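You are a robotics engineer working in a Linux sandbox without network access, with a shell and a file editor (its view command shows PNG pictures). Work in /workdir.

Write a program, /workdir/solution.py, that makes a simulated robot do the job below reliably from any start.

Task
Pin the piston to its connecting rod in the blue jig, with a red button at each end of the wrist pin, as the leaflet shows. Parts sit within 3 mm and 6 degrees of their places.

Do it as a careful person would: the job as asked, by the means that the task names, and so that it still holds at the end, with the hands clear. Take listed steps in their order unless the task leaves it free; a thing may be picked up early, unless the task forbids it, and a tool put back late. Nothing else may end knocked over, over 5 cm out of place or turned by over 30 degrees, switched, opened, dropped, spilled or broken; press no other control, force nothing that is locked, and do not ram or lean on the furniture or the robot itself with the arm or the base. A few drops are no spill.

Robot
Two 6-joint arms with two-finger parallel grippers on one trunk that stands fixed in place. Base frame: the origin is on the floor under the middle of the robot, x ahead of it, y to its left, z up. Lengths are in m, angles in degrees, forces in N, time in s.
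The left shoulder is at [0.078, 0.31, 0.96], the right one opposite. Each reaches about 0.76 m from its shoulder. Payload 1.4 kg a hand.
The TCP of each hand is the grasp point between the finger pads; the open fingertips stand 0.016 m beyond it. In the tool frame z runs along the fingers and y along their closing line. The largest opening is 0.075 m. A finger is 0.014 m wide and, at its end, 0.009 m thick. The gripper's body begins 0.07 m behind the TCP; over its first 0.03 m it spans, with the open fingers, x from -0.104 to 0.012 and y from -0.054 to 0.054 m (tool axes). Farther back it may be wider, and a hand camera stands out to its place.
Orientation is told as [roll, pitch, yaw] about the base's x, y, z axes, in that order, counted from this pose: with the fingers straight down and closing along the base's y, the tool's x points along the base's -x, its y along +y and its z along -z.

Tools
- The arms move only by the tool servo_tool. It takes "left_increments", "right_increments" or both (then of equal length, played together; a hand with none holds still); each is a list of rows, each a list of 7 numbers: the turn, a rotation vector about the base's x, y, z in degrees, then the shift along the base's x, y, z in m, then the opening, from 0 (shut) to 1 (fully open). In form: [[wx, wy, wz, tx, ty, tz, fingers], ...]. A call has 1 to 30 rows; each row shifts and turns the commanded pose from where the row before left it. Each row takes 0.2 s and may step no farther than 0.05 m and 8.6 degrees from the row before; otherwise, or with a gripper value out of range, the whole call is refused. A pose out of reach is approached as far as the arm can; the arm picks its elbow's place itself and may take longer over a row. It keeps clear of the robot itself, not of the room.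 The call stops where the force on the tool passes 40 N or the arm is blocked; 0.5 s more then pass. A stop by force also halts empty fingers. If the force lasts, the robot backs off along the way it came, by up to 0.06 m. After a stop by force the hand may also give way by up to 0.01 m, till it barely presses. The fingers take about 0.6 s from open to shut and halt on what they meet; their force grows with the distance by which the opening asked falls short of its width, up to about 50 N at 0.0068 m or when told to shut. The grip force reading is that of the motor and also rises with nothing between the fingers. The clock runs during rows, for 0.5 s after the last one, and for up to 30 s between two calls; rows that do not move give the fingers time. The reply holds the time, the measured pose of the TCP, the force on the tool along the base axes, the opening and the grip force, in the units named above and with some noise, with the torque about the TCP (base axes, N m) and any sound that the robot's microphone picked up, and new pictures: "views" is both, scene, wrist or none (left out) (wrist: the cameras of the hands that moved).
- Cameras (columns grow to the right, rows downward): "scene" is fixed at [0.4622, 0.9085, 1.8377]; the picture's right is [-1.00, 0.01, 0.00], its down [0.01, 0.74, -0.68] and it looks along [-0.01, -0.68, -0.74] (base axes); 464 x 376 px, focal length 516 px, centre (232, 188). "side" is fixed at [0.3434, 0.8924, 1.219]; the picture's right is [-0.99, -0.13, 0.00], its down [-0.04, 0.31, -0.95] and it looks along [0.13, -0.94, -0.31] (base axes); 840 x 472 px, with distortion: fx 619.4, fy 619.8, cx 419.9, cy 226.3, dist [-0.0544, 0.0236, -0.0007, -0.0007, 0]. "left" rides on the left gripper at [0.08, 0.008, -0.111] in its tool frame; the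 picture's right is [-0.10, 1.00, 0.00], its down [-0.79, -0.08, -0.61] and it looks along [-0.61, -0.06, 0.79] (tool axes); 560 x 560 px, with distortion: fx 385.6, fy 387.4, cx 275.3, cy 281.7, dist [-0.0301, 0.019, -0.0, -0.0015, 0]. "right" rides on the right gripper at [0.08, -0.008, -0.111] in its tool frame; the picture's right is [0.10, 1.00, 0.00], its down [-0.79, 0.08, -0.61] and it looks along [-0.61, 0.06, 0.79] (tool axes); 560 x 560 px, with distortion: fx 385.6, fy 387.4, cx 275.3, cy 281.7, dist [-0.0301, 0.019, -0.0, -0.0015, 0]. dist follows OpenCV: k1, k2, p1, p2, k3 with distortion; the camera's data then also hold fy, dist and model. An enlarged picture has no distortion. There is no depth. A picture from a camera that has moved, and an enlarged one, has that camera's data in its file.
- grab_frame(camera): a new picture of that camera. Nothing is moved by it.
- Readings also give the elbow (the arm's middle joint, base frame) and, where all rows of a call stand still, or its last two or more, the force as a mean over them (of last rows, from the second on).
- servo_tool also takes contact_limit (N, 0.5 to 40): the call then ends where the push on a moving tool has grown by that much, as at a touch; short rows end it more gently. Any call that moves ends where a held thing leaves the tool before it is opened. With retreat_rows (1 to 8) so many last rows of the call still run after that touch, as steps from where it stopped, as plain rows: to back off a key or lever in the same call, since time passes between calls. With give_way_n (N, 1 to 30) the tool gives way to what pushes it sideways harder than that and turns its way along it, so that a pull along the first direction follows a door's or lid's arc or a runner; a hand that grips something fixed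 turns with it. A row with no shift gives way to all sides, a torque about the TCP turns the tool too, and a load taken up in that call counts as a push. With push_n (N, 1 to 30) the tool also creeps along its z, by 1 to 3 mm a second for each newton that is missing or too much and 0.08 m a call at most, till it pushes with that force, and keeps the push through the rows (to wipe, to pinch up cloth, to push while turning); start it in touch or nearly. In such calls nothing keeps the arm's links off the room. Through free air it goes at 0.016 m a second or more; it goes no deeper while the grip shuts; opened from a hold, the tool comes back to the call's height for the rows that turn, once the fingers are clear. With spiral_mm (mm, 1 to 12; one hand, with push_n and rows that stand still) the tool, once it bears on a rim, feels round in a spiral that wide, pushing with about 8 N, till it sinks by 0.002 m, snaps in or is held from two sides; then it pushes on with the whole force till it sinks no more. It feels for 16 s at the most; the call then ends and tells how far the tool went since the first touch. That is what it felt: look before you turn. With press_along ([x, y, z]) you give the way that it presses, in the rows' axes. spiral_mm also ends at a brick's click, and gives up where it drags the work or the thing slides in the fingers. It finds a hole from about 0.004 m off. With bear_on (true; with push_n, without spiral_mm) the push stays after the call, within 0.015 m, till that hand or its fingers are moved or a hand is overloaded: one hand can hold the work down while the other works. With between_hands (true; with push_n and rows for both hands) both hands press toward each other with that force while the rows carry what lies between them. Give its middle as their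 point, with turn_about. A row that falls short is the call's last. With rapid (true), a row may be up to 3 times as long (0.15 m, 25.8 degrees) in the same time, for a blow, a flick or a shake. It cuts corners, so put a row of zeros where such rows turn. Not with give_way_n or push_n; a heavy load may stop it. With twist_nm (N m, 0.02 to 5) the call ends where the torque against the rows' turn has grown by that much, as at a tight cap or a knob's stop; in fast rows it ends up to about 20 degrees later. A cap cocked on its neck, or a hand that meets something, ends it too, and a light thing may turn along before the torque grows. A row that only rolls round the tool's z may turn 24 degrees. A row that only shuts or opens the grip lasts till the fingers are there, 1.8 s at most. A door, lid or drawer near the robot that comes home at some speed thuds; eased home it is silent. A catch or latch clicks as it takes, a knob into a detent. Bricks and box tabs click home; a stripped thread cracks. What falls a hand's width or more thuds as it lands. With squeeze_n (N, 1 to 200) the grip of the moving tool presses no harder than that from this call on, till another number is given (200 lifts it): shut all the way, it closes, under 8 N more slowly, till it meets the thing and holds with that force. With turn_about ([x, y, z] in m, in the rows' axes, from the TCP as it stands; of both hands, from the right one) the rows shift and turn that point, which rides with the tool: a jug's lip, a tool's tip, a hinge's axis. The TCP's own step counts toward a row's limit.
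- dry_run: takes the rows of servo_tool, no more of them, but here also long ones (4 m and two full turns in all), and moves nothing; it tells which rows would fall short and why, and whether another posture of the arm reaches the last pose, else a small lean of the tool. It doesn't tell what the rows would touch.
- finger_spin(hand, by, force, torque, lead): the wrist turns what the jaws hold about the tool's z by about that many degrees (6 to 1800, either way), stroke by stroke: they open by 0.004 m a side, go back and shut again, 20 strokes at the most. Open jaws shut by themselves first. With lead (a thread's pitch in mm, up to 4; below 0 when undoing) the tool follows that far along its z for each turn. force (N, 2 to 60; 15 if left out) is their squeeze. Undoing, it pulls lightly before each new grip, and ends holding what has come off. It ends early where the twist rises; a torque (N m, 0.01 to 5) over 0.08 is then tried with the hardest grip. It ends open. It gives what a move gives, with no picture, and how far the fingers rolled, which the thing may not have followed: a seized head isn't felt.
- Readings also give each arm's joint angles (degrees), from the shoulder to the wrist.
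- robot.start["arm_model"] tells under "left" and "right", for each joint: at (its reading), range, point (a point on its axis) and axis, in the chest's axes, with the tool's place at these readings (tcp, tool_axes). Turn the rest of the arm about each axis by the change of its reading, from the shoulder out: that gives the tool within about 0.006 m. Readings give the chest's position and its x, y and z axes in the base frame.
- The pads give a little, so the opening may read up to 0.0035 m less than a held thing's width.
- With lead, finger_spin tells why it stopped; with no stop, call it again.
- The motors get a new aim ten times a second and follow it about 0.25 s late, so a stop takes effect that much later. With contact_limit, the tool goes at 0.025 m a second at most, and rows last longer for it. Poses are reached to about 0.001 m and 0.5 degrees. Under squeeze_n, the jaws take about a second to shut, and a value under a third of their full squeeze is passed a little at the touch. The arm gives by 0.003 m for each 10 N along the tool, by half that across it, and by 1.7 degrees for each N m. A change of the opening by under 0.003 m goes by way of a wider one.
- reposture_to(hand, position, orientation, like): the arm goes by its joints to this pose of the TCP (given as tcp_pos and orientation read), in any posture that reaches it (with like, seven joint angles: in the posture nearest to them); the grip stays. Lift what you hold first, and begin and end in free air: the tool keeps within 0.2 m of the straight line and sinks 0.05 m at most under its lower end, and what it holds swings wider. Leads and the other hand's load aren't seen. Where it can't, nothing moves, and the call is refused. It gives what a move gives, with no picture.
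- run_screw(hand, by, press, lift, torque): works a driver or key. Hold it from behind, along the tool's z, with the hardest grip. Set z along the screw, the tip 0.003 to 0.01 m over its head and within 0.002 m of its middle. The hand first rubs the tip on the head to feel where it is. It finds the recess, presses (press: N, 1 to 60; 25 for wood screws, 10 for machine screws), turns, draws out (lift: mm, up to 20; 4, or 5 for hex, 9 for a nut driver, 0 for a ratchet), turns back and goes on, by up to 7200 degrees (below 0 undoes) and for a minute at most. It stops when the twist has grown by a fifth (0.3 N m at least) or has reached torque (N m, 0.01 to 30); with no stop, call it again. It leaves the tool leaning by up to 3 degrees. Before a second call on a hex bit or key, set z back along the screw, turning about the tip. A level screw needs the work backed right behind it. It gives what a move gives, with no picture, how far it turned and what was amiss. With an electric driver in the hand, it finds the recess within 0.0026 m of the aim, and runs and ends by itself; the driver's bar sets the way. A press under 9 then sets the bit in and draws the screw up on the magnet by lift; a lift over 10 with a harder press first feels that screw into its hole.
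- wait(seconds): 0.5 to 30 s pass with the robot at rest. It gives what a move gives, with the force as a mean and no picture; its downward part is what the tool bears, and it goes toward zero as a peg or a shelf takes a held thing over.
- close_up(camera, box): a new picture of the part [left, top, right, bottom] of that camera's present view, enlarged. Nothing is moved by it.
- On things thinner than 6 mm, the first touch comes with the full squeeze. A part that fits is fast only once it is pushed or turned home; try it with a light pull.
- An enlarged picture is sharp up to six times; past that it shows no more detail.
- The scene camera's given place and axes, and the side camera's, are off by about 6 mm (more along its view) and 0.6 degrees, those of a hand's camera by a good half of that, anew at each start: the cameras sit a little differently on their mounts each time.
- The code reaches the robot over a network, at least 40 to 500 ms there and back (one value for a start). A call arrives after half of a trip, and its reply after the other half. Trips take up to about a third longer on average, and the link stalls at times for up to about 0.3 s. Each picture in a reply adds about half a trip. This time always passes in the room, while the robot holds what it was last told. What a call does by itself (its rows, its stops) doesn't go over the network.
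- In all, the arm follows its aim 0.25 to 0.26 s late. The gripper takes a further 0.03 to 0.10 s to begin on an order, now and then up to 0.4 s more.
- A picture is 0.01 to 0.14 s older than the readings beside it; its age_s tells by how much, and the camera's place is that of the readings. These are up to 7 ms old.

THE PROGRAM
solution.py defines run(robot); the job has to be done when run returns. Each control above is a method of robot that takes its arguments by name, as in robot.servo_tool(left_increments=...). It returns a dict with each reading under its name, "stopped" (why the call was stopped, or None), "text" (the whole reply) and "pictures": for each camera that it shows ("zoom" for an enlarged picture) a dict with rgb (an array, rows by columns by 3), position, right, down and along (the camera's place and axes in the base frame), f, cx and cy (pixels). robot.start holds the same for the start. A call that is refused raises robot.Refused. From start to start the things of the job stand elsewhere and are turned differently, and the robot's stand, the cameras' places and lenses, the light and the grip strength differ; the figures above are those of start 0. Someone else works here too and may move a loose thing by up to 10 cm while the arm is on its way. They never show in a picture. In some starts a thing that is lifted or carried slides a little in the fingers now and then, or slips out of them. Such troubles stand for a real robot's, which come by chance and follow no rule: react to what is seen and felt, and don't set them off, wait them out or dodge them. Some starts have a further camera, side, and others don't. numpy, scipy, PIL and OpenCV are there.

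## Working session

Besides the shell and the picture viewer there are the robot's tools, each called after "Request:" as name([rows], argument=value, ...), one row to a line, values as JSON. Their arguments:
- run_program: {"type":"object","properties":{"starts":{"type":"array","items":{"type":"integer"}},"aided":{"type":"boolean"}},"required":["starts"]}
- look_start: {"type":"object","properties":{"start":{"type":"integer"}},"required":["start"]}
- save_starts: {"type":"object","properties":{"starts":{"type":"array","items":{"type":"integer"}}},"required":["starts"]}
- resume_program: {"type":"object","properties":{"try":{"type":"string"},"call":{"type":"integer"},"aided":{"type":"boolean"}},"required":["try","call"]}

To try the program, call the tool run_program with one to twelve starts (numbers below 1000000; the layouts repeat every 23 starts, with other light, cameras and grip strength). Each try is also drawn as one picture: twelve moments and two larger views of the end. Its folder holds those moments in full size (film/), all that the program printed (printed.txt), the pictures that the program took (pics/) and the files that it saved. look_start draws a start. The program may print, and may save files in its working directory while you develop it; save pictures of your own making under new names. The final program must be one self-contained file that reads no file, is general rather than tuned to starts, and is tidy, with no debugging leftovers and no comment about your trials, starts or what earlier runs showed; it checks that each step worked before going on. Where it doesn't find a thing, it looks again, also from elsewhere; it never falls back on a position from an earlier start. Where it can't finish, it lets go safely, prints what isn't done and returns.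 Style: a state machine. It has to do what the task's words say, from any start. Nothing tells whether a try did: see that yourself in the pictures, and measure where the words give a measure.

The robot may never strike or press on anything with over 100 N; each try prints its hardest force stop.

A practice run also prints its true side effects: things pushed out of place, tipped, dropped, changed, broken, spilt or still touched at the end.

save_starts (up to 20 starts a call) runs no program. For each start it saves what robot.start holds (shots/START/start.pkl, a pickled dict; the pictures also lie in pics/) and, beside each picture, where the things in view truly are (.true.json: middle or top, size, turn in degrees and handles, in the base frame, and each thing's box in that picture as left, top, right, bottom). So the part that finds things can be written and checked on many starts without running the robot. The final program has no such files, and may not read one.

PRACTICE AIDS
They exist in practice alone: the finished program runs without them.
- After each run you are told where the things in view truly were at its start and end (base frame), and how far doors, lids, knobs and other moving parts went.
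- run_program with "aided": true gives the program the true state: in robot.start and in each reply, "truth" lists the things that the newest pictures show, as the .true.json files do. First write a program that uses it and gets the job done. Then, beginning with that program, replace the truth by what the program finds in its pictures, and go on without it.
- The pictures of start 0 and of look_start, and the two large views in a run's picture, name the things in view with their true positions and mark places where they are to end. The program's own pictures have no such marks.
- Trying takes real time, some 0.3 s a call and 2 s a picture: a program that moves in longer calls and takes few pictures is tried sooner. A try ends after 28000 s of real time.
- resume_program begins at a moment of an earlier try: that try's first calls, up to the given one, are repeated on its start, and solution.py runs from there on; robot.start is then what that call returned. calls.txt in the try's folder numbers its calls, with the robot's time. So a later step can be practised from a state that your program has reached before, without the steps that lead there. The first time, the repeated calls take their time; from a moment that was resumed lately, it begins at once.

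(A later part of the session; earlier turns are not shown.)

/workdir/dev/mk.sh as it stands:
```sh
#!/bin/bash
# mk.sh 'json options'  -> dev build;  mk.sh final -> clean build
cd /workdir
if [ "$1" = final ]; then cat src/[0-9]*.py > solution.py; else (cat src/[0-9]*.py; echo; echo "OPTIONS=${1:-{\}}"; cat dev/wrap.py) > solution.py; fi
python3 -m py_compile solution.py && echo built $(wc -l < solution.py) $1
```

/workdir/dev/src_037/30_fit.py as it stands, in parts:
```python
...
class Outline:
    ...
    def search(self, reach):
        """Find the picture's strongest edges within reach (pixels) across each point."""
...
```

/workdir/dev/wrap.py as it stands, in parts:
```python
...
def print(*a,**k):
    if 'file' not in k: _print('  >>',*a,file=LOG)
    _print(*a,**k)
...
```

View /workdir/pics/a.png

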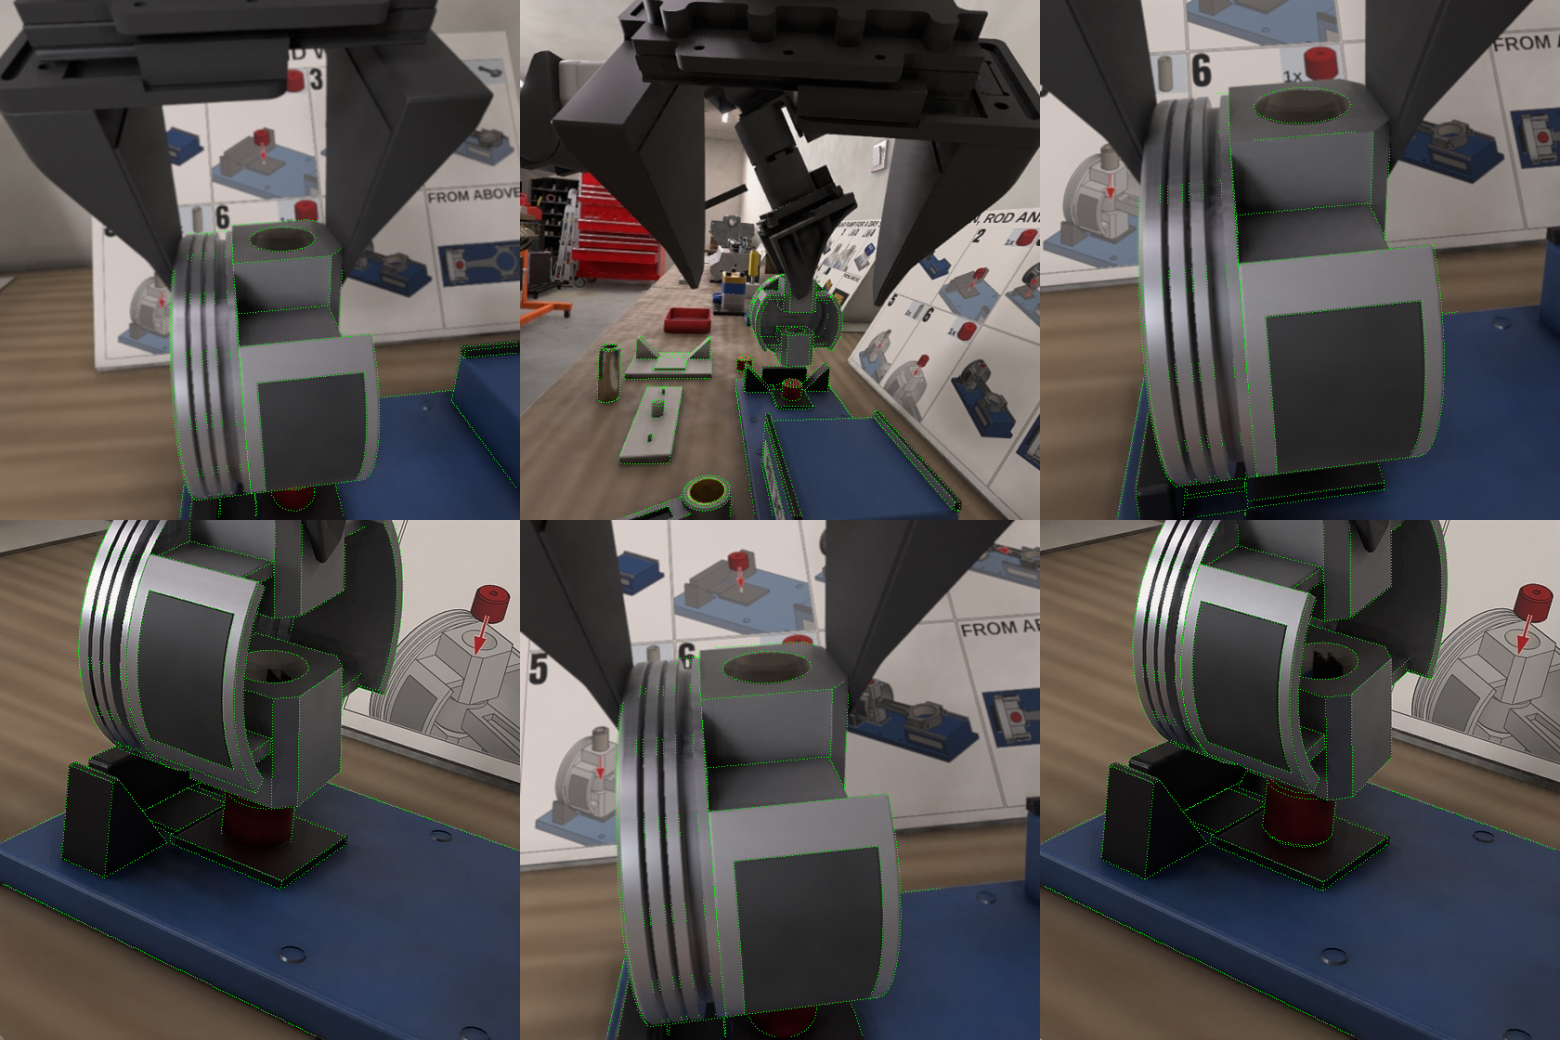

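```bash
cd /workdir; export OMP_NUM_THREADS=1; python3 - <<'EOF'
import re,numpy as np
for f in ('/tmp/y1a.txt','/tmp/y1b.txt'):
    for l in open(f):
        m=re.search(r'depth (\S+) aside \[(.*?)\] tilt (\S+) << depth (\S+) \(mouth \d+\) aside \[(.*?)\] tilt',l)
        if m and 'start119' not in l:
            d=abs(float(m[1])-float(m[4])); s=np.linalg.norm(np.array(m[2].split(),float)-np.array(m[5].split(),float))
            if d>0.6 or s>0.6: print(l.strip())
EOF
(timeout 560 python3 dev/w1.py 92 93 94 95 96 97 98 99 100 101 102 > /tmp/w1a.txt 2>&1 & timeout 560 python3 dev/w1.py 103 104 105 106 107 108 109 110 111 112 113 114 > /tmp/w1b.txt 2>&1; wait); cat /tmp/w1a.txt /tmp/w1b.txt | sed -E 's/ [0-9]+s / /g'
```

```text
034_start124 72 2 0.5s button H [] []  q 0.71 depth 4.5 aside [-0.5 -1.1  0. ] tilt 4.3 << depth 4.3 (mouth 9) aside [-0.4 -0.5  0. ] tilt 1.1
034_start124 134 1 0.2s rod - [] []  q 0.74 depth 198.5 aside [   0.  -177.   -54.1] tilt 36.8 << depth 199.2 (mouth 36) aside [   0.  -177.7  -54.6] tilt 37.2
036_start138 161 1 0.2s rod - [] []  q 0.75 depth 364.6 aside [  0.  -40.2 -53.6] tilt 108.3 << depth 364.0 (mouth 36) aside [  0.  -40.  -53.6] tilt 108.0
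036_start138 186 1 0.2s rod - [] []  q 0.77 depth 195.9 aside [   0.  -191.9  -54.3] tilt 9.8 << depth 196.3 (mouth 36) aside [   0.  -191.7  -54.9] tilt 9.8
036_start140 247 1 0.6s rod - [] []  q 0.74 depth 268.8 aside [   0.  -135.   -53.7] tilt 46.7 << depth 268.4 (mouth 36) aside [   0.  -135.3  -54.7] tilt 46.7
034_start132 97 2 0.5s piston H [] [] pq 0.76 q 0.76 depth 52.8 aside [-4.2 -2.3  0. ] tilt 1.2 << depth 52.9 (mouth 18) aside [-3.4 -2.3  0. ] tilt 0.8
034_start132 122 1 0.2s rod - [] []  q 0.73 depth 128.6 aside [   0.  -210.3  -52.8] tilt 14.1 << depth 128.9 (mouth 36) aside [   0.  -211.3  -52.7] tilt 14.5
034_start132 143 2 0.6s rod H [] []  q 0.75 depth 41.2 aside [ 0.   1.7 -0.3] tilt 0.2 << depth 41.2 (mouth 36) aside [0.  1.3 0.3] tilt 0.2
034_start132 146 2 0.6s rod H [] []  q 0.74 depth 25.2 aside [ 0.   1.1 -0.5] tilt 0.4 << depth 25.6 (mouth 36) aside [ 0.   0.4 -0.1] tilt 0.2
034_start137 170 2 2.2s rod H [] []  q 0.75 depth 42.2 aside [ 0.  -0.8  0.1] tilt 0.3 << depth 41.4 (mouth 36) aside [ 0.   0.2 -0.7] tilt 0.1
034_start137 176 2 1.9s rod H [] []  q 0.76 depth 10.3 aside [ 0.   2.  -0.4] tilt 0.3 << depth 12.0 (mouth 36) aside [0.  0.7 0.2] tilt 0.3
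036_start143 208 1 0.3s rod - [] []  q 0.73 depth 295.5 aside [   0.  -195.7  -53.7] tilt 90.8 << depth 295.6 (mouth 36) aside [   0.  -193.1  -53.9] tilt 90.8
036_start144 246 1 0.3s rod - [] []  q 0.74 depth 143.4 aside [   0.  -140.4  -52.8] tilt 13.6 << depth 143.0 (mouth 36) aside [   0.  -142.1  -52.8] tilt 13.2
036_start154 133 1 0.2s rod - [] []  q 0.73 depth 353.4 aside [   0.  -168.9  -54.1] tilt 64.8 << depth 356.0 (mouth 36) aside [   0.  -169.1  -54.5] tilt 65.8

 92 0 [0.61 0.03]   but r w23 47>45;   pis r w57 54>30 | l w57 50>50;   rod r w25 0h>0h | r w50 40>40;   pin l w23 45>45;   but l w23 48>45;
 93 1 [0.61 0.12]   but l w23 38>35;   pis l w57 10h>10h | l w57 40>40;   rod r w25 10>10 | r w50 40>40;   pin l w23 35>35;   but l w23 41>35;
 94 2 [0.62 0.03]   but l w23 49>45;   pis l w57 30h>60 | r w57 60>60;   rod r w50 40>40;   pin l w23 45>45;   but l w23 20>45;
 95 3 [0.56 0.08]   but l w23 26>25;   pis l w57 45>30h | l w57 30>30;   rod r w25 0>0h | r w50 40>40;   pin l w23 35>35;   but l w23 34>35;
 96 4 [0.6  0.07]   but l w23 39>35;   pis l w57 29>30;   rod r w50 30>30;   pin l w23 35>35;   but l w23 39>35;
 97 5 [0.56 0.08]   but l w23 26>25;   pis l w38 20h>70 | l w57 30>30;   rod r w50 40>40;   pin l w23 1>0h | l w23 25h>65;   but l w23 39>35;
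 98 6 [0.57 0.02]   but r w23 3>0 | r w23 35h>55;   pis l w57 14>20 | r w57 50>50;   rod r w50 31>30;   pin l w23 35>35;   but r w23 52>55;
 99 7 [0.56 0.18]   but l w23 13>15;   pis l w57 20>20;   rod r w50 40>40;   pin l w23 25>25;   but l w23 47>45h;
 100 8 [0.52 0.07]   but l w23 18>15;   pis l w57 40h>50 | l w57 20>20;   rod r w25 30>30;   pin l w23 25>25;   but l w23 17>35;
 101 9 [0.62 0.03]   but l w23 49>45;   pis l w57 50>50;   rod r w50 40>40;   pin l w23 45>45;   but l w23 48>45;
 102 10 [0.57 0.02]   but r w23 45>45;   pis l w38 30h>60 | l w57 40>40;   rod r w50 40>40;   pin l w23 35>35;   but l w23 39>35;
 103 11 [0.51 0.07]   but l w23 27>25;   pis l w38 53>30;   rod r w25 10h>10h | r w25 30>30;   pin l w23 26>25;   but l w23 24>25;
 104 12 [0.57 0.13]   but l w23 29>25;   pis l w57 40>20h | l w57 30>30;   rod r w50 40>40;   pin l w23 25>25;   but l w23 26>25;
 105 13 [0.52 0.02]   but l w23 48>45;   pis l w38 50>40h | l w57 30>30;   rod r w25 20>20;   pin l w23 35>35;   but l w23 30>25;
 106 14 [0.62 0.13]   but l w23 35>35;   pis l w57 41>40;   rod r w50 41>40;   pin l w23 35>35;   but l w23 46>45;
 107 15 [0.56 0.03]   but l w23 40>35;   pis l w57 20>20 | r w57 50>50;   rod r w50 30>30;   pin l w23 35>35;   but l w23 39>35;
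 108 16 [0.6  0.07]   but l w23 38>35;   pis l w57 41>40;   rod r w50 31>30;   pin l w23 46>45;   but l w23 43>30h | l w23 33>45;
 109 17 [0.56 0.13]   but l w23 30>25;   pis l w57 21>20;   rod r w50 31>30;   pin l w23 25>25;   but l w23 28>25;
 110 18 [0.56 0.12]   but l w23 27>25;   pis l w57 20>30;   rod l w50 40>40;   pin l w23 24>25;   but l w23 23>25;
 111 19 [ 0.5  -0.03]   but r w23 26>25;   pis r w38 50>40h;   rod r w23 0>0h;   pin l w23 35>35;   but r w23 27>25;
 112 20 [0.6  0.17]   but l w23 27>25;   pis l w57 20>20;   rod r w25 1h>0h | l w50 40>40;   pin l w23 35>35;   but l w23 6>35;
 113 21 [0.62 0.11]   but l w23 40>35;   pis l w57 10h>0h | l w57 40>40;   rod r w25 30>30 | r w50 40>40;   pin l w23 46>45;   but l w23 50>45;
 114 22 [0.52 0.17]   but l w23 18>15;   pis l w57 10>0h | l w57 10>10;   rod l w25 30>30;   pin l w23 15>15;   but l w23 11>15;
```

```bash
cd /workdir; df -h . | tail -1; free -m | head -2; dev/mk.sh '{"minutes":150}'
```

```text
/dev/vda        252G  5.5G   76G   7% /
               total        used        free      shared  buff/cache   available
Mem:            3987         351        3071          13         795        3636
built 2210 {"minutes":150}
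```

Request:
run_program(starts=[187,188,189,191,192,195,197,200,203,204,205,206], aided=false)

```text
start 187: the program ran to its end; ended at 1364 s after 372 calls; force stops 0; side effects: none; picture: runs/038_start187/film.png
truly, at the start (base frame, m): red pin button middle [0.331, 0.162, 0.739], turned 8.0 degrees; forged piston middle [0.58, 0.239, 0.781], turned 114.0 degrees; bushed connecting rod middle [0.368, -0.158, 0.742], turned -80.0 degrees; steel wrist pin middle [0.472, 0.071, 0.761], turned -62.0 degrees; red pin button middle [0.337, -0.001, 0.739], turned -111.0 degrees; scrap tray middle [0.425, 0.43, 0.744], turned -90.0 degrees; rusty gear middle [0.575, 0.47, 0.764], turned -90.0 degrees; gear carton middle [0.575, 0.47, 0.74], turned -90.0 degrees; black cover nut middle [0.507, 0.577, 0.827], turned -90.0 degrees
truly, at the end (base frame, m): red pin button middle [0.564, 0.075, 0.835], turned 21.0 degrees; forged piston middle [0.564, 0.084, 0.795], turned -91.0 degrees; bushed connecting rod middle [0.564, -0.007, 0.794], turned -90.0 degrees; steel wrist pin middle [0.564, 0.075, 0.795], turned -112.0 degrees; red pin button middle [0.564, 0.076, 0.754], turned -167.0 degrees; scrap tray middle [0.425, 0.43, 0.744], turned -90.0 degrees; black cover nut middle [0.507, 0.577, 0.827], turned -90.0 degrees; black cover nut middle [0.542, 0.577, 0.827], turned -90.0 degrees; rusty gear middle [0.575, 0.47, 0.764], turned -90.0 degrees
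Setback: the button has moved.
Setback: the right arm was stopped: stopped in row 15 (right hand): the held thing left the tool; the commanded pose is now the measured one.
The piston is pinned to its rod, with a button at each end.

start 188: the program ran to its end; ended at 920 s after 310 calls; force stops 0; side effects: none; picture: runs/038_start188/film.png
truly, at the start (base frame, m): red pin button middle [0.571, 0.2, 0.739], turned -100.0 degrees; forged piston middle [0.47, 0.279, 0.781], turned 5.0 degrees; bushed connecting rod middle [0.443, -0.118, 0.742], turned -155.0 degrees; steel wrist pin middle [0.402, 0.111, 0.761], turned -101.0 degrees; red pin button middle [0.502, 0.1, 0.739], turned 172.0 degrees; scrap tray middle [0.475, 0.43, 0.744], turned -90.0 degrees; rusty gear middle [0.625, 0.47, 0.764], turned -90.0 degrees
truly, at the end (base frame, m): red pin button middle [0.614, 0.075, 0.835], turned -92.0 degrees; forged piston middle [0.614, 0.083, 0.795], turned -90.0 degrees; bushed connecting rod middle [0.614, -0.007, 0.794], turned -90.0 degrees; steel wrist pin middle [0.614, 0.074, 0.795], turned -71.0 degrees; red pin button middle [0.614, 0.075, 0.754], turned 157.0 degrees; scrap tray middle [0.475, 0.43, 0.744], turned -90.0 degrees; black cover nut middle [0.557, 0.577, 0.827], turned -90.0 degrees
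The piston is pinned to its rod, with a button at each end.

start 189: the program ran to its end; ended at 1407 s after 420 calls; force stops 0; side effects: none; picture: runs/038_start189/film.png
truly, at the start (base frame, m): red pin button middle [0.306, 0.039, 0.739], turned 116.0 degrees; forged piston middle [0.428, 0.379, 0.759], turned 143.0 degrees; bushed connecting rod middle [0.451, -0.224, 0.742], turned 1.0 degrees; steel wrist pin middle [0.345, 0.065, 0.742], turned -104.0 degrees; red pin button middle [0.358, -0.085, 0.739], turned 52.0 degrees; scrap tray middle [0.346, 0.473, 0.744], turned -160.0 degrees
truly, at the end (base frame, m): red pin button middle [0.565, 0.075, 0.754], turned 156.0 degrees; forged piston middle [0.564, 0.083, 0.795], turned -91.0 degrees; bushed connecting rod middle [0.564, -0.007, 0.794], turned -90.0 degrees; steel wrist pin middle [0.564, 0.075, 0.795], turned -46.0 degrees; red pin button middle [0.564, 0.075, 0.835], turned 35.0 degrees; scrap tray middle [0.346, 0.473, 0.744], turned -160.0 degrees; black cover nut middle [0.507, 0.577, 0.827], turned -90.0 degrees; black cover nut middle [0.542, 0.577, 0.827], turned -90.0 degrees; rusty gear middle [0.575, 0.47, 0.764], turned -90.0 degrees; gear carton middle [0.575, 0.47, 0.74], turned -90.0 degrees; gold pump cover middle [0.525, 0.62, 0.814], turned -90.0 degrees
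The piston is pinned to its rod, with a button at each end.

start 191: the program ran to its end; ended at 1826 s after 462 calls; force stops 0; side effects: none; picture: runs/038_start191/film.png
truly, at the start (base frame, m): red pin button middle [0.461, 0.208, 0.741], turned -95.0 degrees; forged piston middle [0.518, 0.348, 0.78], turned -2.0 degrees; bushed connecting rod middle [0.369, -0.091, 0.742], turned -16.0 degrees; steel wrist pin middle [0.331, 0.1, 0.761], turned -19.0 degrees; red pin button middle [0.464, 0.044, 0.739], turned -80.0 degrees; scrap tray middle [0.425, 0.53, 0.744], turned -90.0 degrees
truly, at the end (base frame, m): red pin button middle [0.461, 0.208, 0.741], turned -95.0 degrees; forged piston middle [0.564, 0.183, 0.795], turned -91.0 degrees; bushed connecting rod middle [0.452, -0.015, 0.764], turned -37.0 degrees; steel wrist pin middle [0.331, 0.1, 0.761], turned -19.0 degrees; red pin button middle [0.564, 0.175, 0.754], turned 6.0 degrees; scrap tray middle [0.425, 0.53, 0.744], turned -90.0 degrees
Setback: the right arm was stopped: stopped in row 20 (right hand): the held thing left the tool; the commanded pose is now the measured one.
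Setback: no rod was found.
Setback: no rod was found.
Setback: no rod was found.
Setback: no rod was found.
Setback: no rod was found.
Setback: no rod was found.
Setback: no rod was found.
Setback: no rod was found.
Setback: no rod was found.
Not done: the rod between the bosses; the pin through piston and rod; the second button on the pin.

start 192: the program ran to its end; ended at 990 s after 317 calls; force stops 0; side effects: none; picture: runs/038_start192/film.png
truly, at the start (base frame, m): red pin button middle [0.48, 0.199, 0.739], turned 44.0 degrees; forged piston middle [0.347, 0.348, 0.781], turned 36.0 degrees; bushed connecting rod middle [0.358, -0.119, 0.742], turned -154.0 degrees; steel wrist pin middle [0.421, 0.088, 0.761], turned -10.0 degrees; red pin button middle [0.399, 0.002, 0.742], turned 65.0 degrees; scrap tray middle [0.376, 0.451, 0.744], turned -94.0 degrees; rusty gear middle [0.525, 0.47, 0.764], turned -90.0 degrees; gear carton middle [0.525, 0.47, 0.74], turned -90.0 degrees; piston leaflet middle [0.72, 0.087, 0.863], turned -78.0 degrees
truly, at the end (base frame, m): red pin button middle [0.514, 0.075, 0.754], turned 57.0 degrees; forged piston middle [0.514, 0.083, 0.795], turned -90.0 degrees; bushed connecting rod middle [0.514, -0.007, 0.794], turned -90.0 degrees; steel wrist pin middle [0.514, 0.075, 0.795], turned 5.0 degrees; red pin button middle [0.514, 0.075, 0.835], turned 2.0 degrees; scrap tray middle [0.376, 0.456, 0.744], turned -92.0 degrees; rusty gear middle [0.525, 0.47, 0.764], turned -90.0 degrees; gear carton middle [0.525, 0.47, 0.74], turned -90.0 degrees; gold pump cover middle [0.475, 0.621, 0.814], turned -90.0 degrees; blue gear housing middle [0.475, 0.621, 0.792], turned -90.0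 degrees
The piston is pinned to its rod, with a button at each end.

start 195: the program ran to its end; ended at 1057 s after 326 calls; force stops 0; side effects: none; picture: runs/038_start195/film.png
truly, at the start (base frame, m): red pin button middle [0.325, 0.107, 0.739], turned -152.0 degrees; forged piston middle [0.309, 0.369, 0.781], turned 38.0 degrees; bushed connecting rod middle [0.303, -0.223, 0.742], turned 82.0 degrees; steel wrist pin middle [0.273, 0.071, 0.761], turned 78.0 degrees; red pin button middle [0.395, -0.109, 0.739], turned 170.0 degrees; scrap tray middle [0.377, 0.438, 0.744], turned -92.0 degrees
truly, at the end (base frame, m): red pin button middle [0.514, 0.075, 0.754], turned 157.0 degrees; forged piston middle [0.514, 0.083, 0.795], turned -89.0 degrees; bushed connecting rod middle [0.514, -0.008, 0.794], turned -90.0 degrees; steel wrist pin middle [0.514, 0.075, 0.795], turned 178.0 degrees; red pin button middle [0.514, 0.075, 0.835], turned 97.0 degrees; scrap tray middle [0.377, 0.438, 0.744], turned -92.0 degrees; black cover nut middle [0.457, 0.577, 0.827], turned -90.0 degrees; black cover nut middle [0.492, 0.577, 0.827], turned -90.0 degrees; rusty gear middle [0.525, 0.47, 0.764], turned -90.0 degrees; gear carton middle [0.525, 0.47, 0.74], turned -90.0 degrees; gold pump cover middle [0.475, 0.621, 0.814], turned -90.0 degrees; blue gear housing middle [0.475, 0.621, 0.792], turned -90.0 degrees; black cover nut middle [0.475, 0.666, 0.827], turned -90.0 degrees
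The piston is pinned to its rod, with a button at each end.

start 197: the program ran to its end; ended at 982 s after 327 calls; force stops 0; side effects: none; picture: runs/038_start197/film.png
truly, at the start (base frame, m): red pin button middle [0.291, 0.034, 0.739], turned -58.0 degrees; forged piston middle [0.485, 0.189, 0.759], turned 174.0 degrees; bushed connecting rod middle [0.439, -0.256, 0.742], turned 135.0 degrees; steel wrist pin middle [0.436, 0.004, 0.761], turned -46.0 degrees; red pin button middle [0.435, -0.082, 0.739], turned 154.0 degrees; black cover nut middle [0.457, 0.527, 0.827], turned -90.0 degrees; scrap tray middle [0.375, 0.38, 0.744], turned -90.0 degrees; black cover nut middle [0.492, 0.527, 0.827], turned -90.0 degrees; gold pump cover middle [0.475, 0.571, 0.814], turned -90.0 degrees; blue gear housing middle [0.475, 0.571, 0.792], turned -90.0 degrees; black cover nut middle [0.475, 0.616, 0.827], turned -90.0 degrees; rusty gear middle [0.525, 0.42, 0.764], turned -90.0 degrees; gear carton middle [0.525, 0.42, 0.74], turned -90.0 degrees; yellow nut driver middle [0.545, 0.73, 0.804], turned -90.0 degrees; piston leaflet middle [0.738, -0.124, 0.863], turned -91.0 degrees
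truly, at the end (base frame, m): red pin button middle [0.515, 0.025, 0.754], turned -49.0 degrees; forged piston middle [0.515, 0.033, 0.795], turned -90.0 degrees; bushed connecting rod middle [0.515, -0.058, 0.794], turned -90.0 degrees; steel wrist pin middle [0.515, 0.025, 0.795], turned -158.0 degrees; red pin button middle [0.515, 0.024, 0.835], turned 81.0 degrees; scrap tray middle [0.375, 0.38, 0.744], turned -90.0 degrees; black cover nut middle [0.457, 0.527, 0.827], turned -90.0 degrees; black cover nut middle [0.492, 0.527, 0.827], turned -90.0 degrees; rusty gear middle [0.525, 0.42, 0.764], turned -90.0 degrees; gold pump cover middle [0.475, 0.571, 0.814], turned -90.0 degrees; blue gear housing middle [0.475, 0.571, 0.792], turned -90.0 degrees; gear carton middle [0.525, 0.42, 0.74], turned -90.0 degrees; black cover nut middle [0.475, 0.616, 0.827], turned -90.0 degrees
The piston is pinned to its rod, with a button at each end.

start 200: the program ran to its end; ended at 1060 s after 344 calls; force stops 0; side effects: none; picture: runs/038_start200/film.png
truly, at the start (base frame, m): red pin button middle [0.462, 0.147, 0.741], turned -3.0 degrees; forged piston middle [0.465, 0.209, 0.791], turned -90.0 degrees; bushed connecting rod middle [0.521, -0.313, 0.742], turned -24.0 degrees; steel wrist pin middle [0.483, 0.058, 0.769], turned -37.0 degrees; red pin button middle [0.456, -0.151, 0.739], turned 69.0 degrees; scrap tray middle [0.475, 0.43, 0.744], turned -90.0 degrees; black cover nut middle [0.592, 0.577, 0.827], turned -90.0 degrees; gold pump cover middle [0.575, 0.621, 0.814], turned -90.0 degrees; blue gear housing middle [0.575, 0.621, 0.792], turned -90.0 degrees; rusty gear middle [0.625, 0.47, 0.764], turned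 -90.0 degrees
truly, at the end (base frame, m): red pin button middle [0.614, 0.076, 0.835], turned -72.0 degrees; forged piston middle [0.614, 0.084, 0.795], turned -91.0 degrees; bushed connecting rod middle [0.614, -0.007, 0.794], turned -90.0 degrees; steel wrist pin middle [0.613, 0.075, 0.795], turned 27.0 degrees; red pin button middle [0.614, 0.075, 0.754], turned 90.0 degrees; scrap tray middle [0.475, 0.43, 0.744], turned -90.0 degrees
Setback: the pin is stuck.
The piston is pinned to its rod, with a button at each end.

start 203: the program ran to its end; ended at 1186 s after 394 calls; force stops 0; side effects: none; picture: runs/038_start203/film.png
truly, at the start (base frame, m): red pin button middle [0.302, -0.028, 0.739], turned -106.0 degrees; forged piston middle [0.379, 0.22, 0.759], turned -143.0 degrees; bushed connecting rod middle [0.394, -0.337, 0.742], turned 0.0 degrees; steel wrist pin middle [0.439, 0.028, 0.761], turned -97.0 degrees; red pin button middle [0.383, -0.155, 0.739], turned -80.0 degrees; scrap tray middle [0.375, 0.331, 0.744], turned -90.0 degrees
truly, at the end (base frame, m): red pin button middle [0.516, -0.026, 0.754], turned -90.0 degrees; forged piston middle [0.516, -0.017, 0.795], turned -90.0 degrees; bushed connecting rod middle [0.516, -0.109, 0.794], turned -90.0 degrees; steel wrist pin middle [0.516, -0.026, 0.795], turned -14.0 degrees; red pin button middle [0.516, -0.026, 0.835], turned 44.0 degrees; scrap tray middle [0.375, 0.331, 0.744], turned -90.0 degrees; black cover nut middle [0.457, 0.477, 0.827], turned -90.0 degrees; black cover nut middle [0.492, 0.477, 0.827], turned -90.0 degrees; gold pump cover middle [0.475, 0.52, 0.814], turned -90.0 degrees; blue gear housing middle [0.475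, 0.52, 0.792], turned -90.0 degrees; rusty gear middle [0.525, 0.37, 0.764], turned -90.0 degrees; black cover nut middle [0.475, 0.566, 0.827], turned -90.0 degrees; gear carton middle [0.525, 0.37, 0.74], turned -90.0 degrees
Setback: the piston did not find its way in.
Setback: the right arm was stopped: stopped in row 14 (right hand): the held thing left the tool; the commanded pose is now the measured one.
The piston is pinned to its rod, with a button at each end.

start 204: the program ran to its end; ended at 1209 s after 369 calls; force stops 0; side effects: none; picture: runs/038_start204/film.png
truly, at the start (base frame, m): red pin button middle [0.429, 0.256, 0.743], turned 50.0 degrees; forged piston middle [0.389, 0.387, 0.78], turned -177.0 degrees; bushed connecting rod middle [0.51, -0.183, 0.742], turned 139.0 degrees; steel wrist pin middle [0.393, 0.165, 0.761], turned -64.0 degrees; red pin button middle [0.375, 0.099, 0.739], turned -51.0 degrees; scrap tray middle [0.475, 0.53, 0.744], turned -90.0 degrees
truly, at the end (base frame, m): red pin button middle [0.429, 0.256, 0.743], turned 50.0 degrees; forged piston middle [0.614, 0.183, 0.795], turned -90.0 degrees; bushed connecting rod middle [0.641, 0.093, 0.821], turned -97.0 degrees; steel wrist pin middle [0.393, 0.165, 0.761], turned -64.0 degrees; red pin button middle [0.614, 0.175, 0.754], turned -67.0 degrees; scrap tray middle [0.475, 0.53, 0.744], turned -90.0 degrees
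Setback: the rod does not sit right.
Setback: the right arm was stopped: stopped in row 28 (right hand): the arm was blocked; the commanded pose is now the measured one.
Setback: the right arm was stopped: stopped in row 30 (right hand): the arm was blocked; the commanded pose is now the measured one.
Setback: the right arm was stopped: stopped in row 9 (right hand): the arm was blocked; the commanded pose is now the measured one.
Setback: the right arm was stopped: stopped in row 9 (right hand): the arm was blocked; the commanded pose is now the measured one.
Setback: the right arm was stopped: stopped in row 19 (right hand): the arm was blocked; the commanded pose is now the measured one.
Setback: the right arm was stopped: stopped in row 19 (right hand): the arm was blocked; the commanded pose is now the measured one.
Setback: the right arm was stopped: stopped in row 9 (right hand): the arm was blocked; the commanded pose is now the measured one.
Setback: the right arm was stopped: stopped in row 19 (right hand): the arm was blocked; the commanded pose is now the measured one.
Setback: the right arm was stopped: stopped in row 19 (right hand): the arm was blocked; the commanded pose is now the measured one.
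Setback: the right arm was stopped: stopped in row 30 (right hand): the arm was blocked; the commanded pose is now the measured one.
Not done: the rod between the bosses; the pin through piston and rod; the second button on the pin.

start 205: the program ran to its end; ended at 1161 s after 371 calls; force stops 0; side effects: none; picture: runs/038_start205/film.png
truly, at the start (base frame, m): red pin button middle [0.404, 0.185, 0.739], turned -175.0 degrees; forged piston middle [0.4, 0.331, 0.784], turned 128.0 degrees; bushed connecting rod middle [0.606, -0.231, 0.742], turned 141.0 degrees; steel wrist pin middle [0.519, 0.089, 0.761], turned -175.0 degrees; red pin button middle [0.485, -0.085, 0.739], turned -173.0 degrees; scrap tray middle [0.475, 0.48, 0.744], turned -90.0 degrees
truly, at the end (base frame, m): red pin button middle [0.614, 0.125, 0.754], turned 145.0 degrees; forged piston middle [0.614, 0.134, 0.795], turned -90.0 degrees; bushed connecting rod middle [0.614, 0.043, 0.794], turned -90.0 degrees; steel wrist pin middle [0.614, 0.126, 0.795], turned -118.0 degrees; red pin button middle [0.614, 0.125, 0.835], turned -178.0 degrees; scrap tray middle [0.475, 0.48, 0.744], turned -90.0 degrees
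The piston is pinned to its rod, with a button at each end.

start 206: the program ran to its end; ended at 1253 s after 394 calls; force stops 0; side effects: none; picture: runs/038_start206/film.png
truly, at the start (base frame, m): red pin button middle [0.288, 0.131, 0.739], turned 16.0 degrees; forged piston middle [0.406, 0.381, 0.784], turned 92.0 degrees; bushed connecting rod middle [0.385, -0.121, 0.742], turned -72.0 degrees; steel wrist pin middle [0.381, 0.044, 0.761], turned -88.0 degrees; red pin button middle [0.422, 0.128, 0.739], turned -159.0 degrees; scrap tray middle [0.375, 0.53, 0.744], turned -90.0 degrees; piston leaflet middle [0.722, 0.238, 0.863], turned -93.0 degrees; rusty gear middle [0.525, 0.57, 0.764], turned -90.0 degrees; gear carton middle [0.525, 0.57, 0.74], turned -90.0 degrees
truly, at the end (base frame, m): red pin button middle [0.514, 0.175, 0.754], turned -86.0 degrees; forged piston middle [0.514, 0.183, 0.795], turned -93.0 degrees; bushed connecting rod middle [0.514, 0.093, 0.794], turned -90.0 degrees; steel wrist pin middle [0.514, 0.175, 0.795], turned 64.0 degrees; red pin button middle [0.514, 0.175, 0.835], turned 94.0 degrees; scrap tray middle [0.375, 0.53, 0.744], turned -90.0 degrees
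The piston is pinned to its rod, with a button at each end.
```

```bash
cd /workdir; for r in 187 191 203 204 200; do echo "#### $r"; grep -E "^==|>>|!!|TEXT|LOST|route" runs/038_start$r/log.txt | sed -E 's/ err \[.*//' | awk -v r=$r '/step 2/{p=1} /step 3/{if(r!=200)p=0} /step 4/{p=0} p' | cut -c1-220 | head -60; done
```

```text
#### 187
== choose #150 t=592 cpu=121 step 2
== fetch #150 t=592 cpu=121 step 2
  route 0.8s r w25 (0.36 -0.16 lean 1 to -11 back)->(0.42 -0.25 lean 0 to 0 back) | r w50 (0.38 -0.31 lean 40 to 10)->(0.51 -0.07 lean 40 to -0)
   !! 159 stopped in row 15 (right hand): the held thing left the tool; the commanded pose is now the measured one None
   TEXT 159 stopped in row 15 (right hand): the held thing left the tool; the commanded pose is now the measured one
  >> Setback: the right arm was stopped: stopped in row 15 (right hand): the held thing left the tool; the commanded pose is now the measured one.
== recover #159 t=623 cpu=123 step 2
== survey #160 t=626 cpu=123 step 2
== choose #196 t=777 cpu=142 step 2
== fetch #196 t=777 cpu=142 step 2
  route 1.5s r w25 (0.36 -0.16 lean 1 to -17 back)->(0.48 -0.30 lean 0 to 0 back) | r w50 (0.41 -0.28 lean 50 to -70)->(0.51 -0.07 lean 50 to -0)
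== carry #205 t=830 cpu=144 step 2
  route 0.5s r w25 (0.36 -0.16 lean 1 to 76)->(0.48 -0.30 lean 0 to -54) | r w50 (0.41 -0.28 lean 50 to -70)->(0.51 -0.07 lean 50 to -0)
== park #206 t=830 cpu=145 step 2
== fetch #218 t=876 cpu=146 step 2
  route 0.5s r w50 (0.41 -0.28 lean 50 to -70)->(0.51 -0.07 lean 50 to -0)
== carry #229 t=920 cpu=149 step 2
  route 2.2s r w52 (0.41 -0.28 lean 49 to -70)->(0.51 -0.07 lean 49 to 0)
== present #230 t=920 cpu=150 step 2
== slide #243 t=965 cpu=158 step 2
== centre #252 t=987 cpu=162 step 2
== check #261 t=1013 cpu=165 step 2
#### 191
== choose #144 t=490 cpu=106 step 2
== fetch #144 t=490 cpu=106 step 2
  route 1.1s r w50 (0.41 -0.15 lean 40 to 74)->(0.51 0.03 lean 40 to 0)
== carry #158 t=535 cpu=109 step 2
  route 0.7s r w52 (0.41 -0.15 lean 39 to 73)->(0.51 0.03 lean 42 to -1)
== present #159 t=535 cpu=111 step 2
   !! 163 stopped in row 20 (right hand): the held thing left the tool; the commanded pose is now the measured one None
   TEXT 163 stopped in row 20 (right hand): the held thing left the tool; the commanded pose is now the measured one
  >> Setback: the right arm was stopped: stopped in row 20 (right hand): the held thing left the tool; the commanded pose is now the measured one.
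== recover #163 t=561 cpu=113 step 2
== survey #164 t=563 cpu=113 step 2
== choose #198 t=696 cpu=135 step 2
  >> Setback: no rod was found.
== recover #198 t=696 cpu=135 step 2
== survey #198 t=696 cpu=135 step 2
== choose #232 t=834 cpu=154 step 2
  >> Setback: no rod was found.
== recover #232 t=834 cpu=154 step 2
== survey #232 t=834 cpu=154 step 2
== choose #264 t=973 cpu=179 step 2
  >> Setback: no rod was found.
== recover #264 t=973 cpu=179 step 2
== survey #264 t=973 cpu=179 step 2
== choose #298 t=1114 cpu=202 step 2
  >> Setback: no rod was found.
== recover #298 t=1114 cpu=202 step 2
== survey #298 t=1114 cpu=202 step 2
== choose #330 t=1256 cpu=224 step 2
  >> Setback: no rod was found.
== recover #330 t=1256 cpu=224 step 2
== survey #330 t=1256 cpu=224 step 2
== choose #364 t=1393 cpu=249 step 2
  >> Setback: no rod was found.
== recover #364 t=1393 cpu=249 step 2
== survey #364 t=1393 cpu=249 step 2
== choose #396 t=1537 cpu=275 step 2
  >> Setback: no rod was found.
== recover #396 t=1537 cpu=275 step 2
== survey #396 t=1537 cpu=275 step 2
== choose #430 t=1679 cpu=302 step 2
  >> Setback: no rod was found.
== recover #430 t=1679 cpu=302 step 2
== survey #430 t=1679 cpu=302 step 2
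== choose #462 t=1826 cpu=321 step 2
  >> Setback: no rod was found.
== give_up #462 t=1826 cpu=321 step 2
== finish #462 t=1826 cpu=321 step 2
== report #462 t=1826 cpu=321 step 2
  >> Not done: the rod between the bosses; the pin through piston and rod; the second button on the pin.
#### 203
== choose #176 t=502 cpu=132 step 2
== fetch #176 t=502 cpu=132 step 2
  route 0.3s r w23 (0.36 -0.34 lean 0 to -104 back)->(0.50 -0.10 lean 0 to -55)
   !! 186 stopped in row 14 (right hand): the held thing left the tool; the commanded pose is now the measured one None
   TEXT 186 stopped in row 14 (right hand): the held thing left the tool; the commanded pose is now the measured one
  >> Setback: the right arm was stopped: stopped in row 14 (right hand): the held thing left the tool; the commanded pose is now the measured one.
== recover #186 t=536 cpu=134 step 2
== survey #187 t=539 cpu=134 step 2
== choose #223 t=678 cpu=156 step 2
== fetch #223 t=678 cpu=156 step 2
  route 1.0s r w23 (0.36 -0.34 lean 1 to -97 back)->(0.50 -0.10 lean 0 to -83)
== carry #232 t=728 cpu=157 step 2
  route 0.3s r w23 (0.36 -0.34 lean 1 to -97 back)->(0.50 -0.10 lean 0 to -82)
== present #233 t=728 cpu=158 step 2
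== slide #245 t=770 cpu=164 step 2
== centre #254 t=789 cpu=168 step 2
== check #272 t=826 cpu=175 step 2
#### 204
== choose #157 t=558 cpu=112 step 2
== fetch #157 t=558 cpu=112 step 2
  route 0.5s r w25 (0.48 -0.18 lean 0 to 134 back)->(0.48 -0.18 lean 0 to 0 back) | l w50 (0.42 -0.13 lean 40 to -90)->(0.55 0.02 lean 40 to -0)
== carry #170 t=622 cpu=116 step 2
  route 2.9s r w25 (0.48 -0.18 lean 1 to -127)->(0.48 -0.18 lean 0 to -125 back) | l w50 (0.41 -0.16 lean 40 to -70)->(0.55 0.02 lean 40 to -0)
== park #171 t=622 cpu=117 step 2
== fetch #185 t=684 cpu=120 step 2
  route 1.8s l w50 (0.41 -0.16 lean 42 to -70)->(0.55 0.02 lean 40 to -0)
== carry #199 t=742 cpu=123 step 2
  route 0.4s l w52 (0.41 -0.16 lean 40 to -71)->(0.55 0.02 lean 42 to -2)
== present #200 t=742 cpu=123 step 2
== slide #214 t=794 cpu=127 step 2
== centre #250 t=872 cpu=140 step 2
== check #326 t=1033 cpu=163 step 2
== review #328 t=1033 cpu=164 step 2
== check #331 t=1047 cpu=165 step 2
  >> Setback: the rod does not sit right.
== recover #333 t=1047 cpu=166 step 2
== choose #333 t=1047 cpu=166 step 2
== fetch #333 t=1047 cpu=166 step 2
  route 0.4s r w50 (0.55 0.03 lean 44 to -4)->(0.55 0.03 lean 40 to -0)
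   !! 343 stopped in row 28 (right hand): the arm was blocked; the commanded pose is now the measured one None
   TEXT 343 stopped in row 28 (right hand): the arm was blocked; the commanded pose is now the measured one
  >> Setback: the right arm was stopped: stopped in row 28 (right hand): the arm was blocked; the commanded pose is now the measured one.
== recover #343 t=1090 cpu=168 step 2
   !! 346 stopped in row 30 (right hand): the arm was blocked; the commanded pose is now the measured one None
   TEXT 346 stopped in row 30 (right hand): the arm was blocked; the commanded pose is now the measured one
  >> Setback: the right arm was stopped: stopped in row 30 (right hand): the arm was blocked; the commanded pose is now the measured one.
== recover #346 t=1105 cpu=168 step 2
   !! 347 stopped in row 9 (right hand): the arm was blocked; the commanded pose is now the measured one None
   TEXT 347 stopped in row 9 (right hand): the arm was blocked; the commanded pose is now the measured one
  >> Setback: the right arm was stopped: stopped in row 9 (right hand): the arm was blocked; the commanded pose is now the measured one.
== recover #347 t=1108 cpu=169 step 2
   !! 348 stopped in row 9 (right hand): the arm was blocked; the commanded pose is now the measured one None
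   TEXT 348 stopped in row 9 (right hand): the arm was blocked; the commanded pose is now the measured one
  >> Setback: the right arm was stopped: stopped in row 9 (right hand): the arm was blocked; the commanded pose is now the measured one.
== recover #348 t=1112 cpu=169 step 2
   !! 350 stopped in row 19 (right hand): the arm was blocked; the commanded pose is now the measured one None
   TEXT 350 stopped in row 19 (right hand): the arm was blocked; the commanded pose is now the measured one
  >> Setback: the right arm was stopped: stopped in row 19 (right hand): the arm was blocked; the commanded pose is now the measured one.
== recover #350 t=1120 cpu=169 step 2
   !! 352 stopped in row 19 (right hand): the arm was blocked; the commanded pose is now the measured one None
   TEXT 352 stopped in row 19 (right hand): the arm was blocked; the commanded pose is now the measured one
  >> Setback: the right arm was stopped: stopped in row 19 (right hand): the arm was blocked; the commanded pose is now the measured one.
== recover #352 t=1128 cpu=169 step 2
   !! 353 stopped in row 9 (right hand): the arm was blocked; the commanded pose is now the measured one None
   TEXT 353 stopped in row 9 (right hand): the arm was blocked; the commanded pose is now the measured one
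  >> Setback: the right arm was stopped: stopped in row 9 (right hand): the arm was blocked; the commanded pose is now the measured one.
== recover #353 t=1131 cpu=169 step 2
   !! 355 stopped in row 19 (right hand): the arm was blocked; the commanded pose is now the measured one None
   TEXT 355 stopped in row 19 (right hand): the arm was blocked; the commanded pose is now the measured one
  >> Setback: the right arm was stopped: stopped in row 19 (right hand): the arm was blocked; the commanded pose is now the measured one.
== recover #355 t=1138 cpu=169 step 2
   !! 357 stopped in row 19 (right hand): the arm was blocked; the commanded pose is now the measured one None
   TEXT 357 stopped in row 19 (right hand): the arm was blocked; the commanded pose is now the measured one
  >> Setback: the right arm was stopped: stopped in row 19 (right hand): the arm was blocked; the commanded pose is now the measured one.
== give_up #357 t=1146 cpu=169 step 2
== put_back #357 t=1146 cpu=169 step 2
   !! 361 stopped in row 30 (right hand): the arm was blocked; the commanded pose is now the measured one None
   TEXT 361 stopped in row 30 (right hand): the arm was blocked; the commanded pose is now the measured one
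#### 200
== choose #119 t=402 cpu=98 step 2
== fetch #119 t=402 cpu=98 step 2
  route 0.6s r w50 (0.54 -0.39 lean 31 to 64)->(0.55 -0.08 lean 30 to -1)
== carry #130 t=440 cpu=100 step 2
  route 0.5s r w51 (0.54 -0.39 lean 30 to 63)->(0.55 -0.09 lean 30 to -2)
== present #131 t=440 cpu=101 step 2
== slide #151 t=518 cpu=108 step 2
== centre #160 t=536 cpu=112 step 2
== check #169 t=558 cpu=115 step 2
== choose #171 t=558 cpu=116 step 3
== fetch #171 t=558 cpu=116 step 3
  route 1.9s l w23 (0.47 0.05 lean 44 to -96)->(0.59 0.07 lean 45 to -46)
== carry #184 t=603 cpu=120 step 3
  route 1.0s l w22 (0.47 0.05 lean 42 to -94)->(0.59 0.06 lean 50 to 14)
== present #185 t=603 cpu=121 step 3
== enter #204 t=678 cpu=127 step 3
== lower #222 t=711 cpu=133 step 3
  >> Setback: the pin is stuck.
== recover #237 t=741 cpu=138 step 3
== carry #239 t=749 cpu=138 step 3
  route 2.7s l w22 (0.59 0.06 lean 42 to 12)->(0.59 0.07 lean 40 to -30)
== present #240 t=749 cpu=139 step 3
== enter #257 t=821 cpu=144 step 3
== lower #266 t=838 cpu=148 step 3
== check #275 t=863 cpu=151 step 3
```

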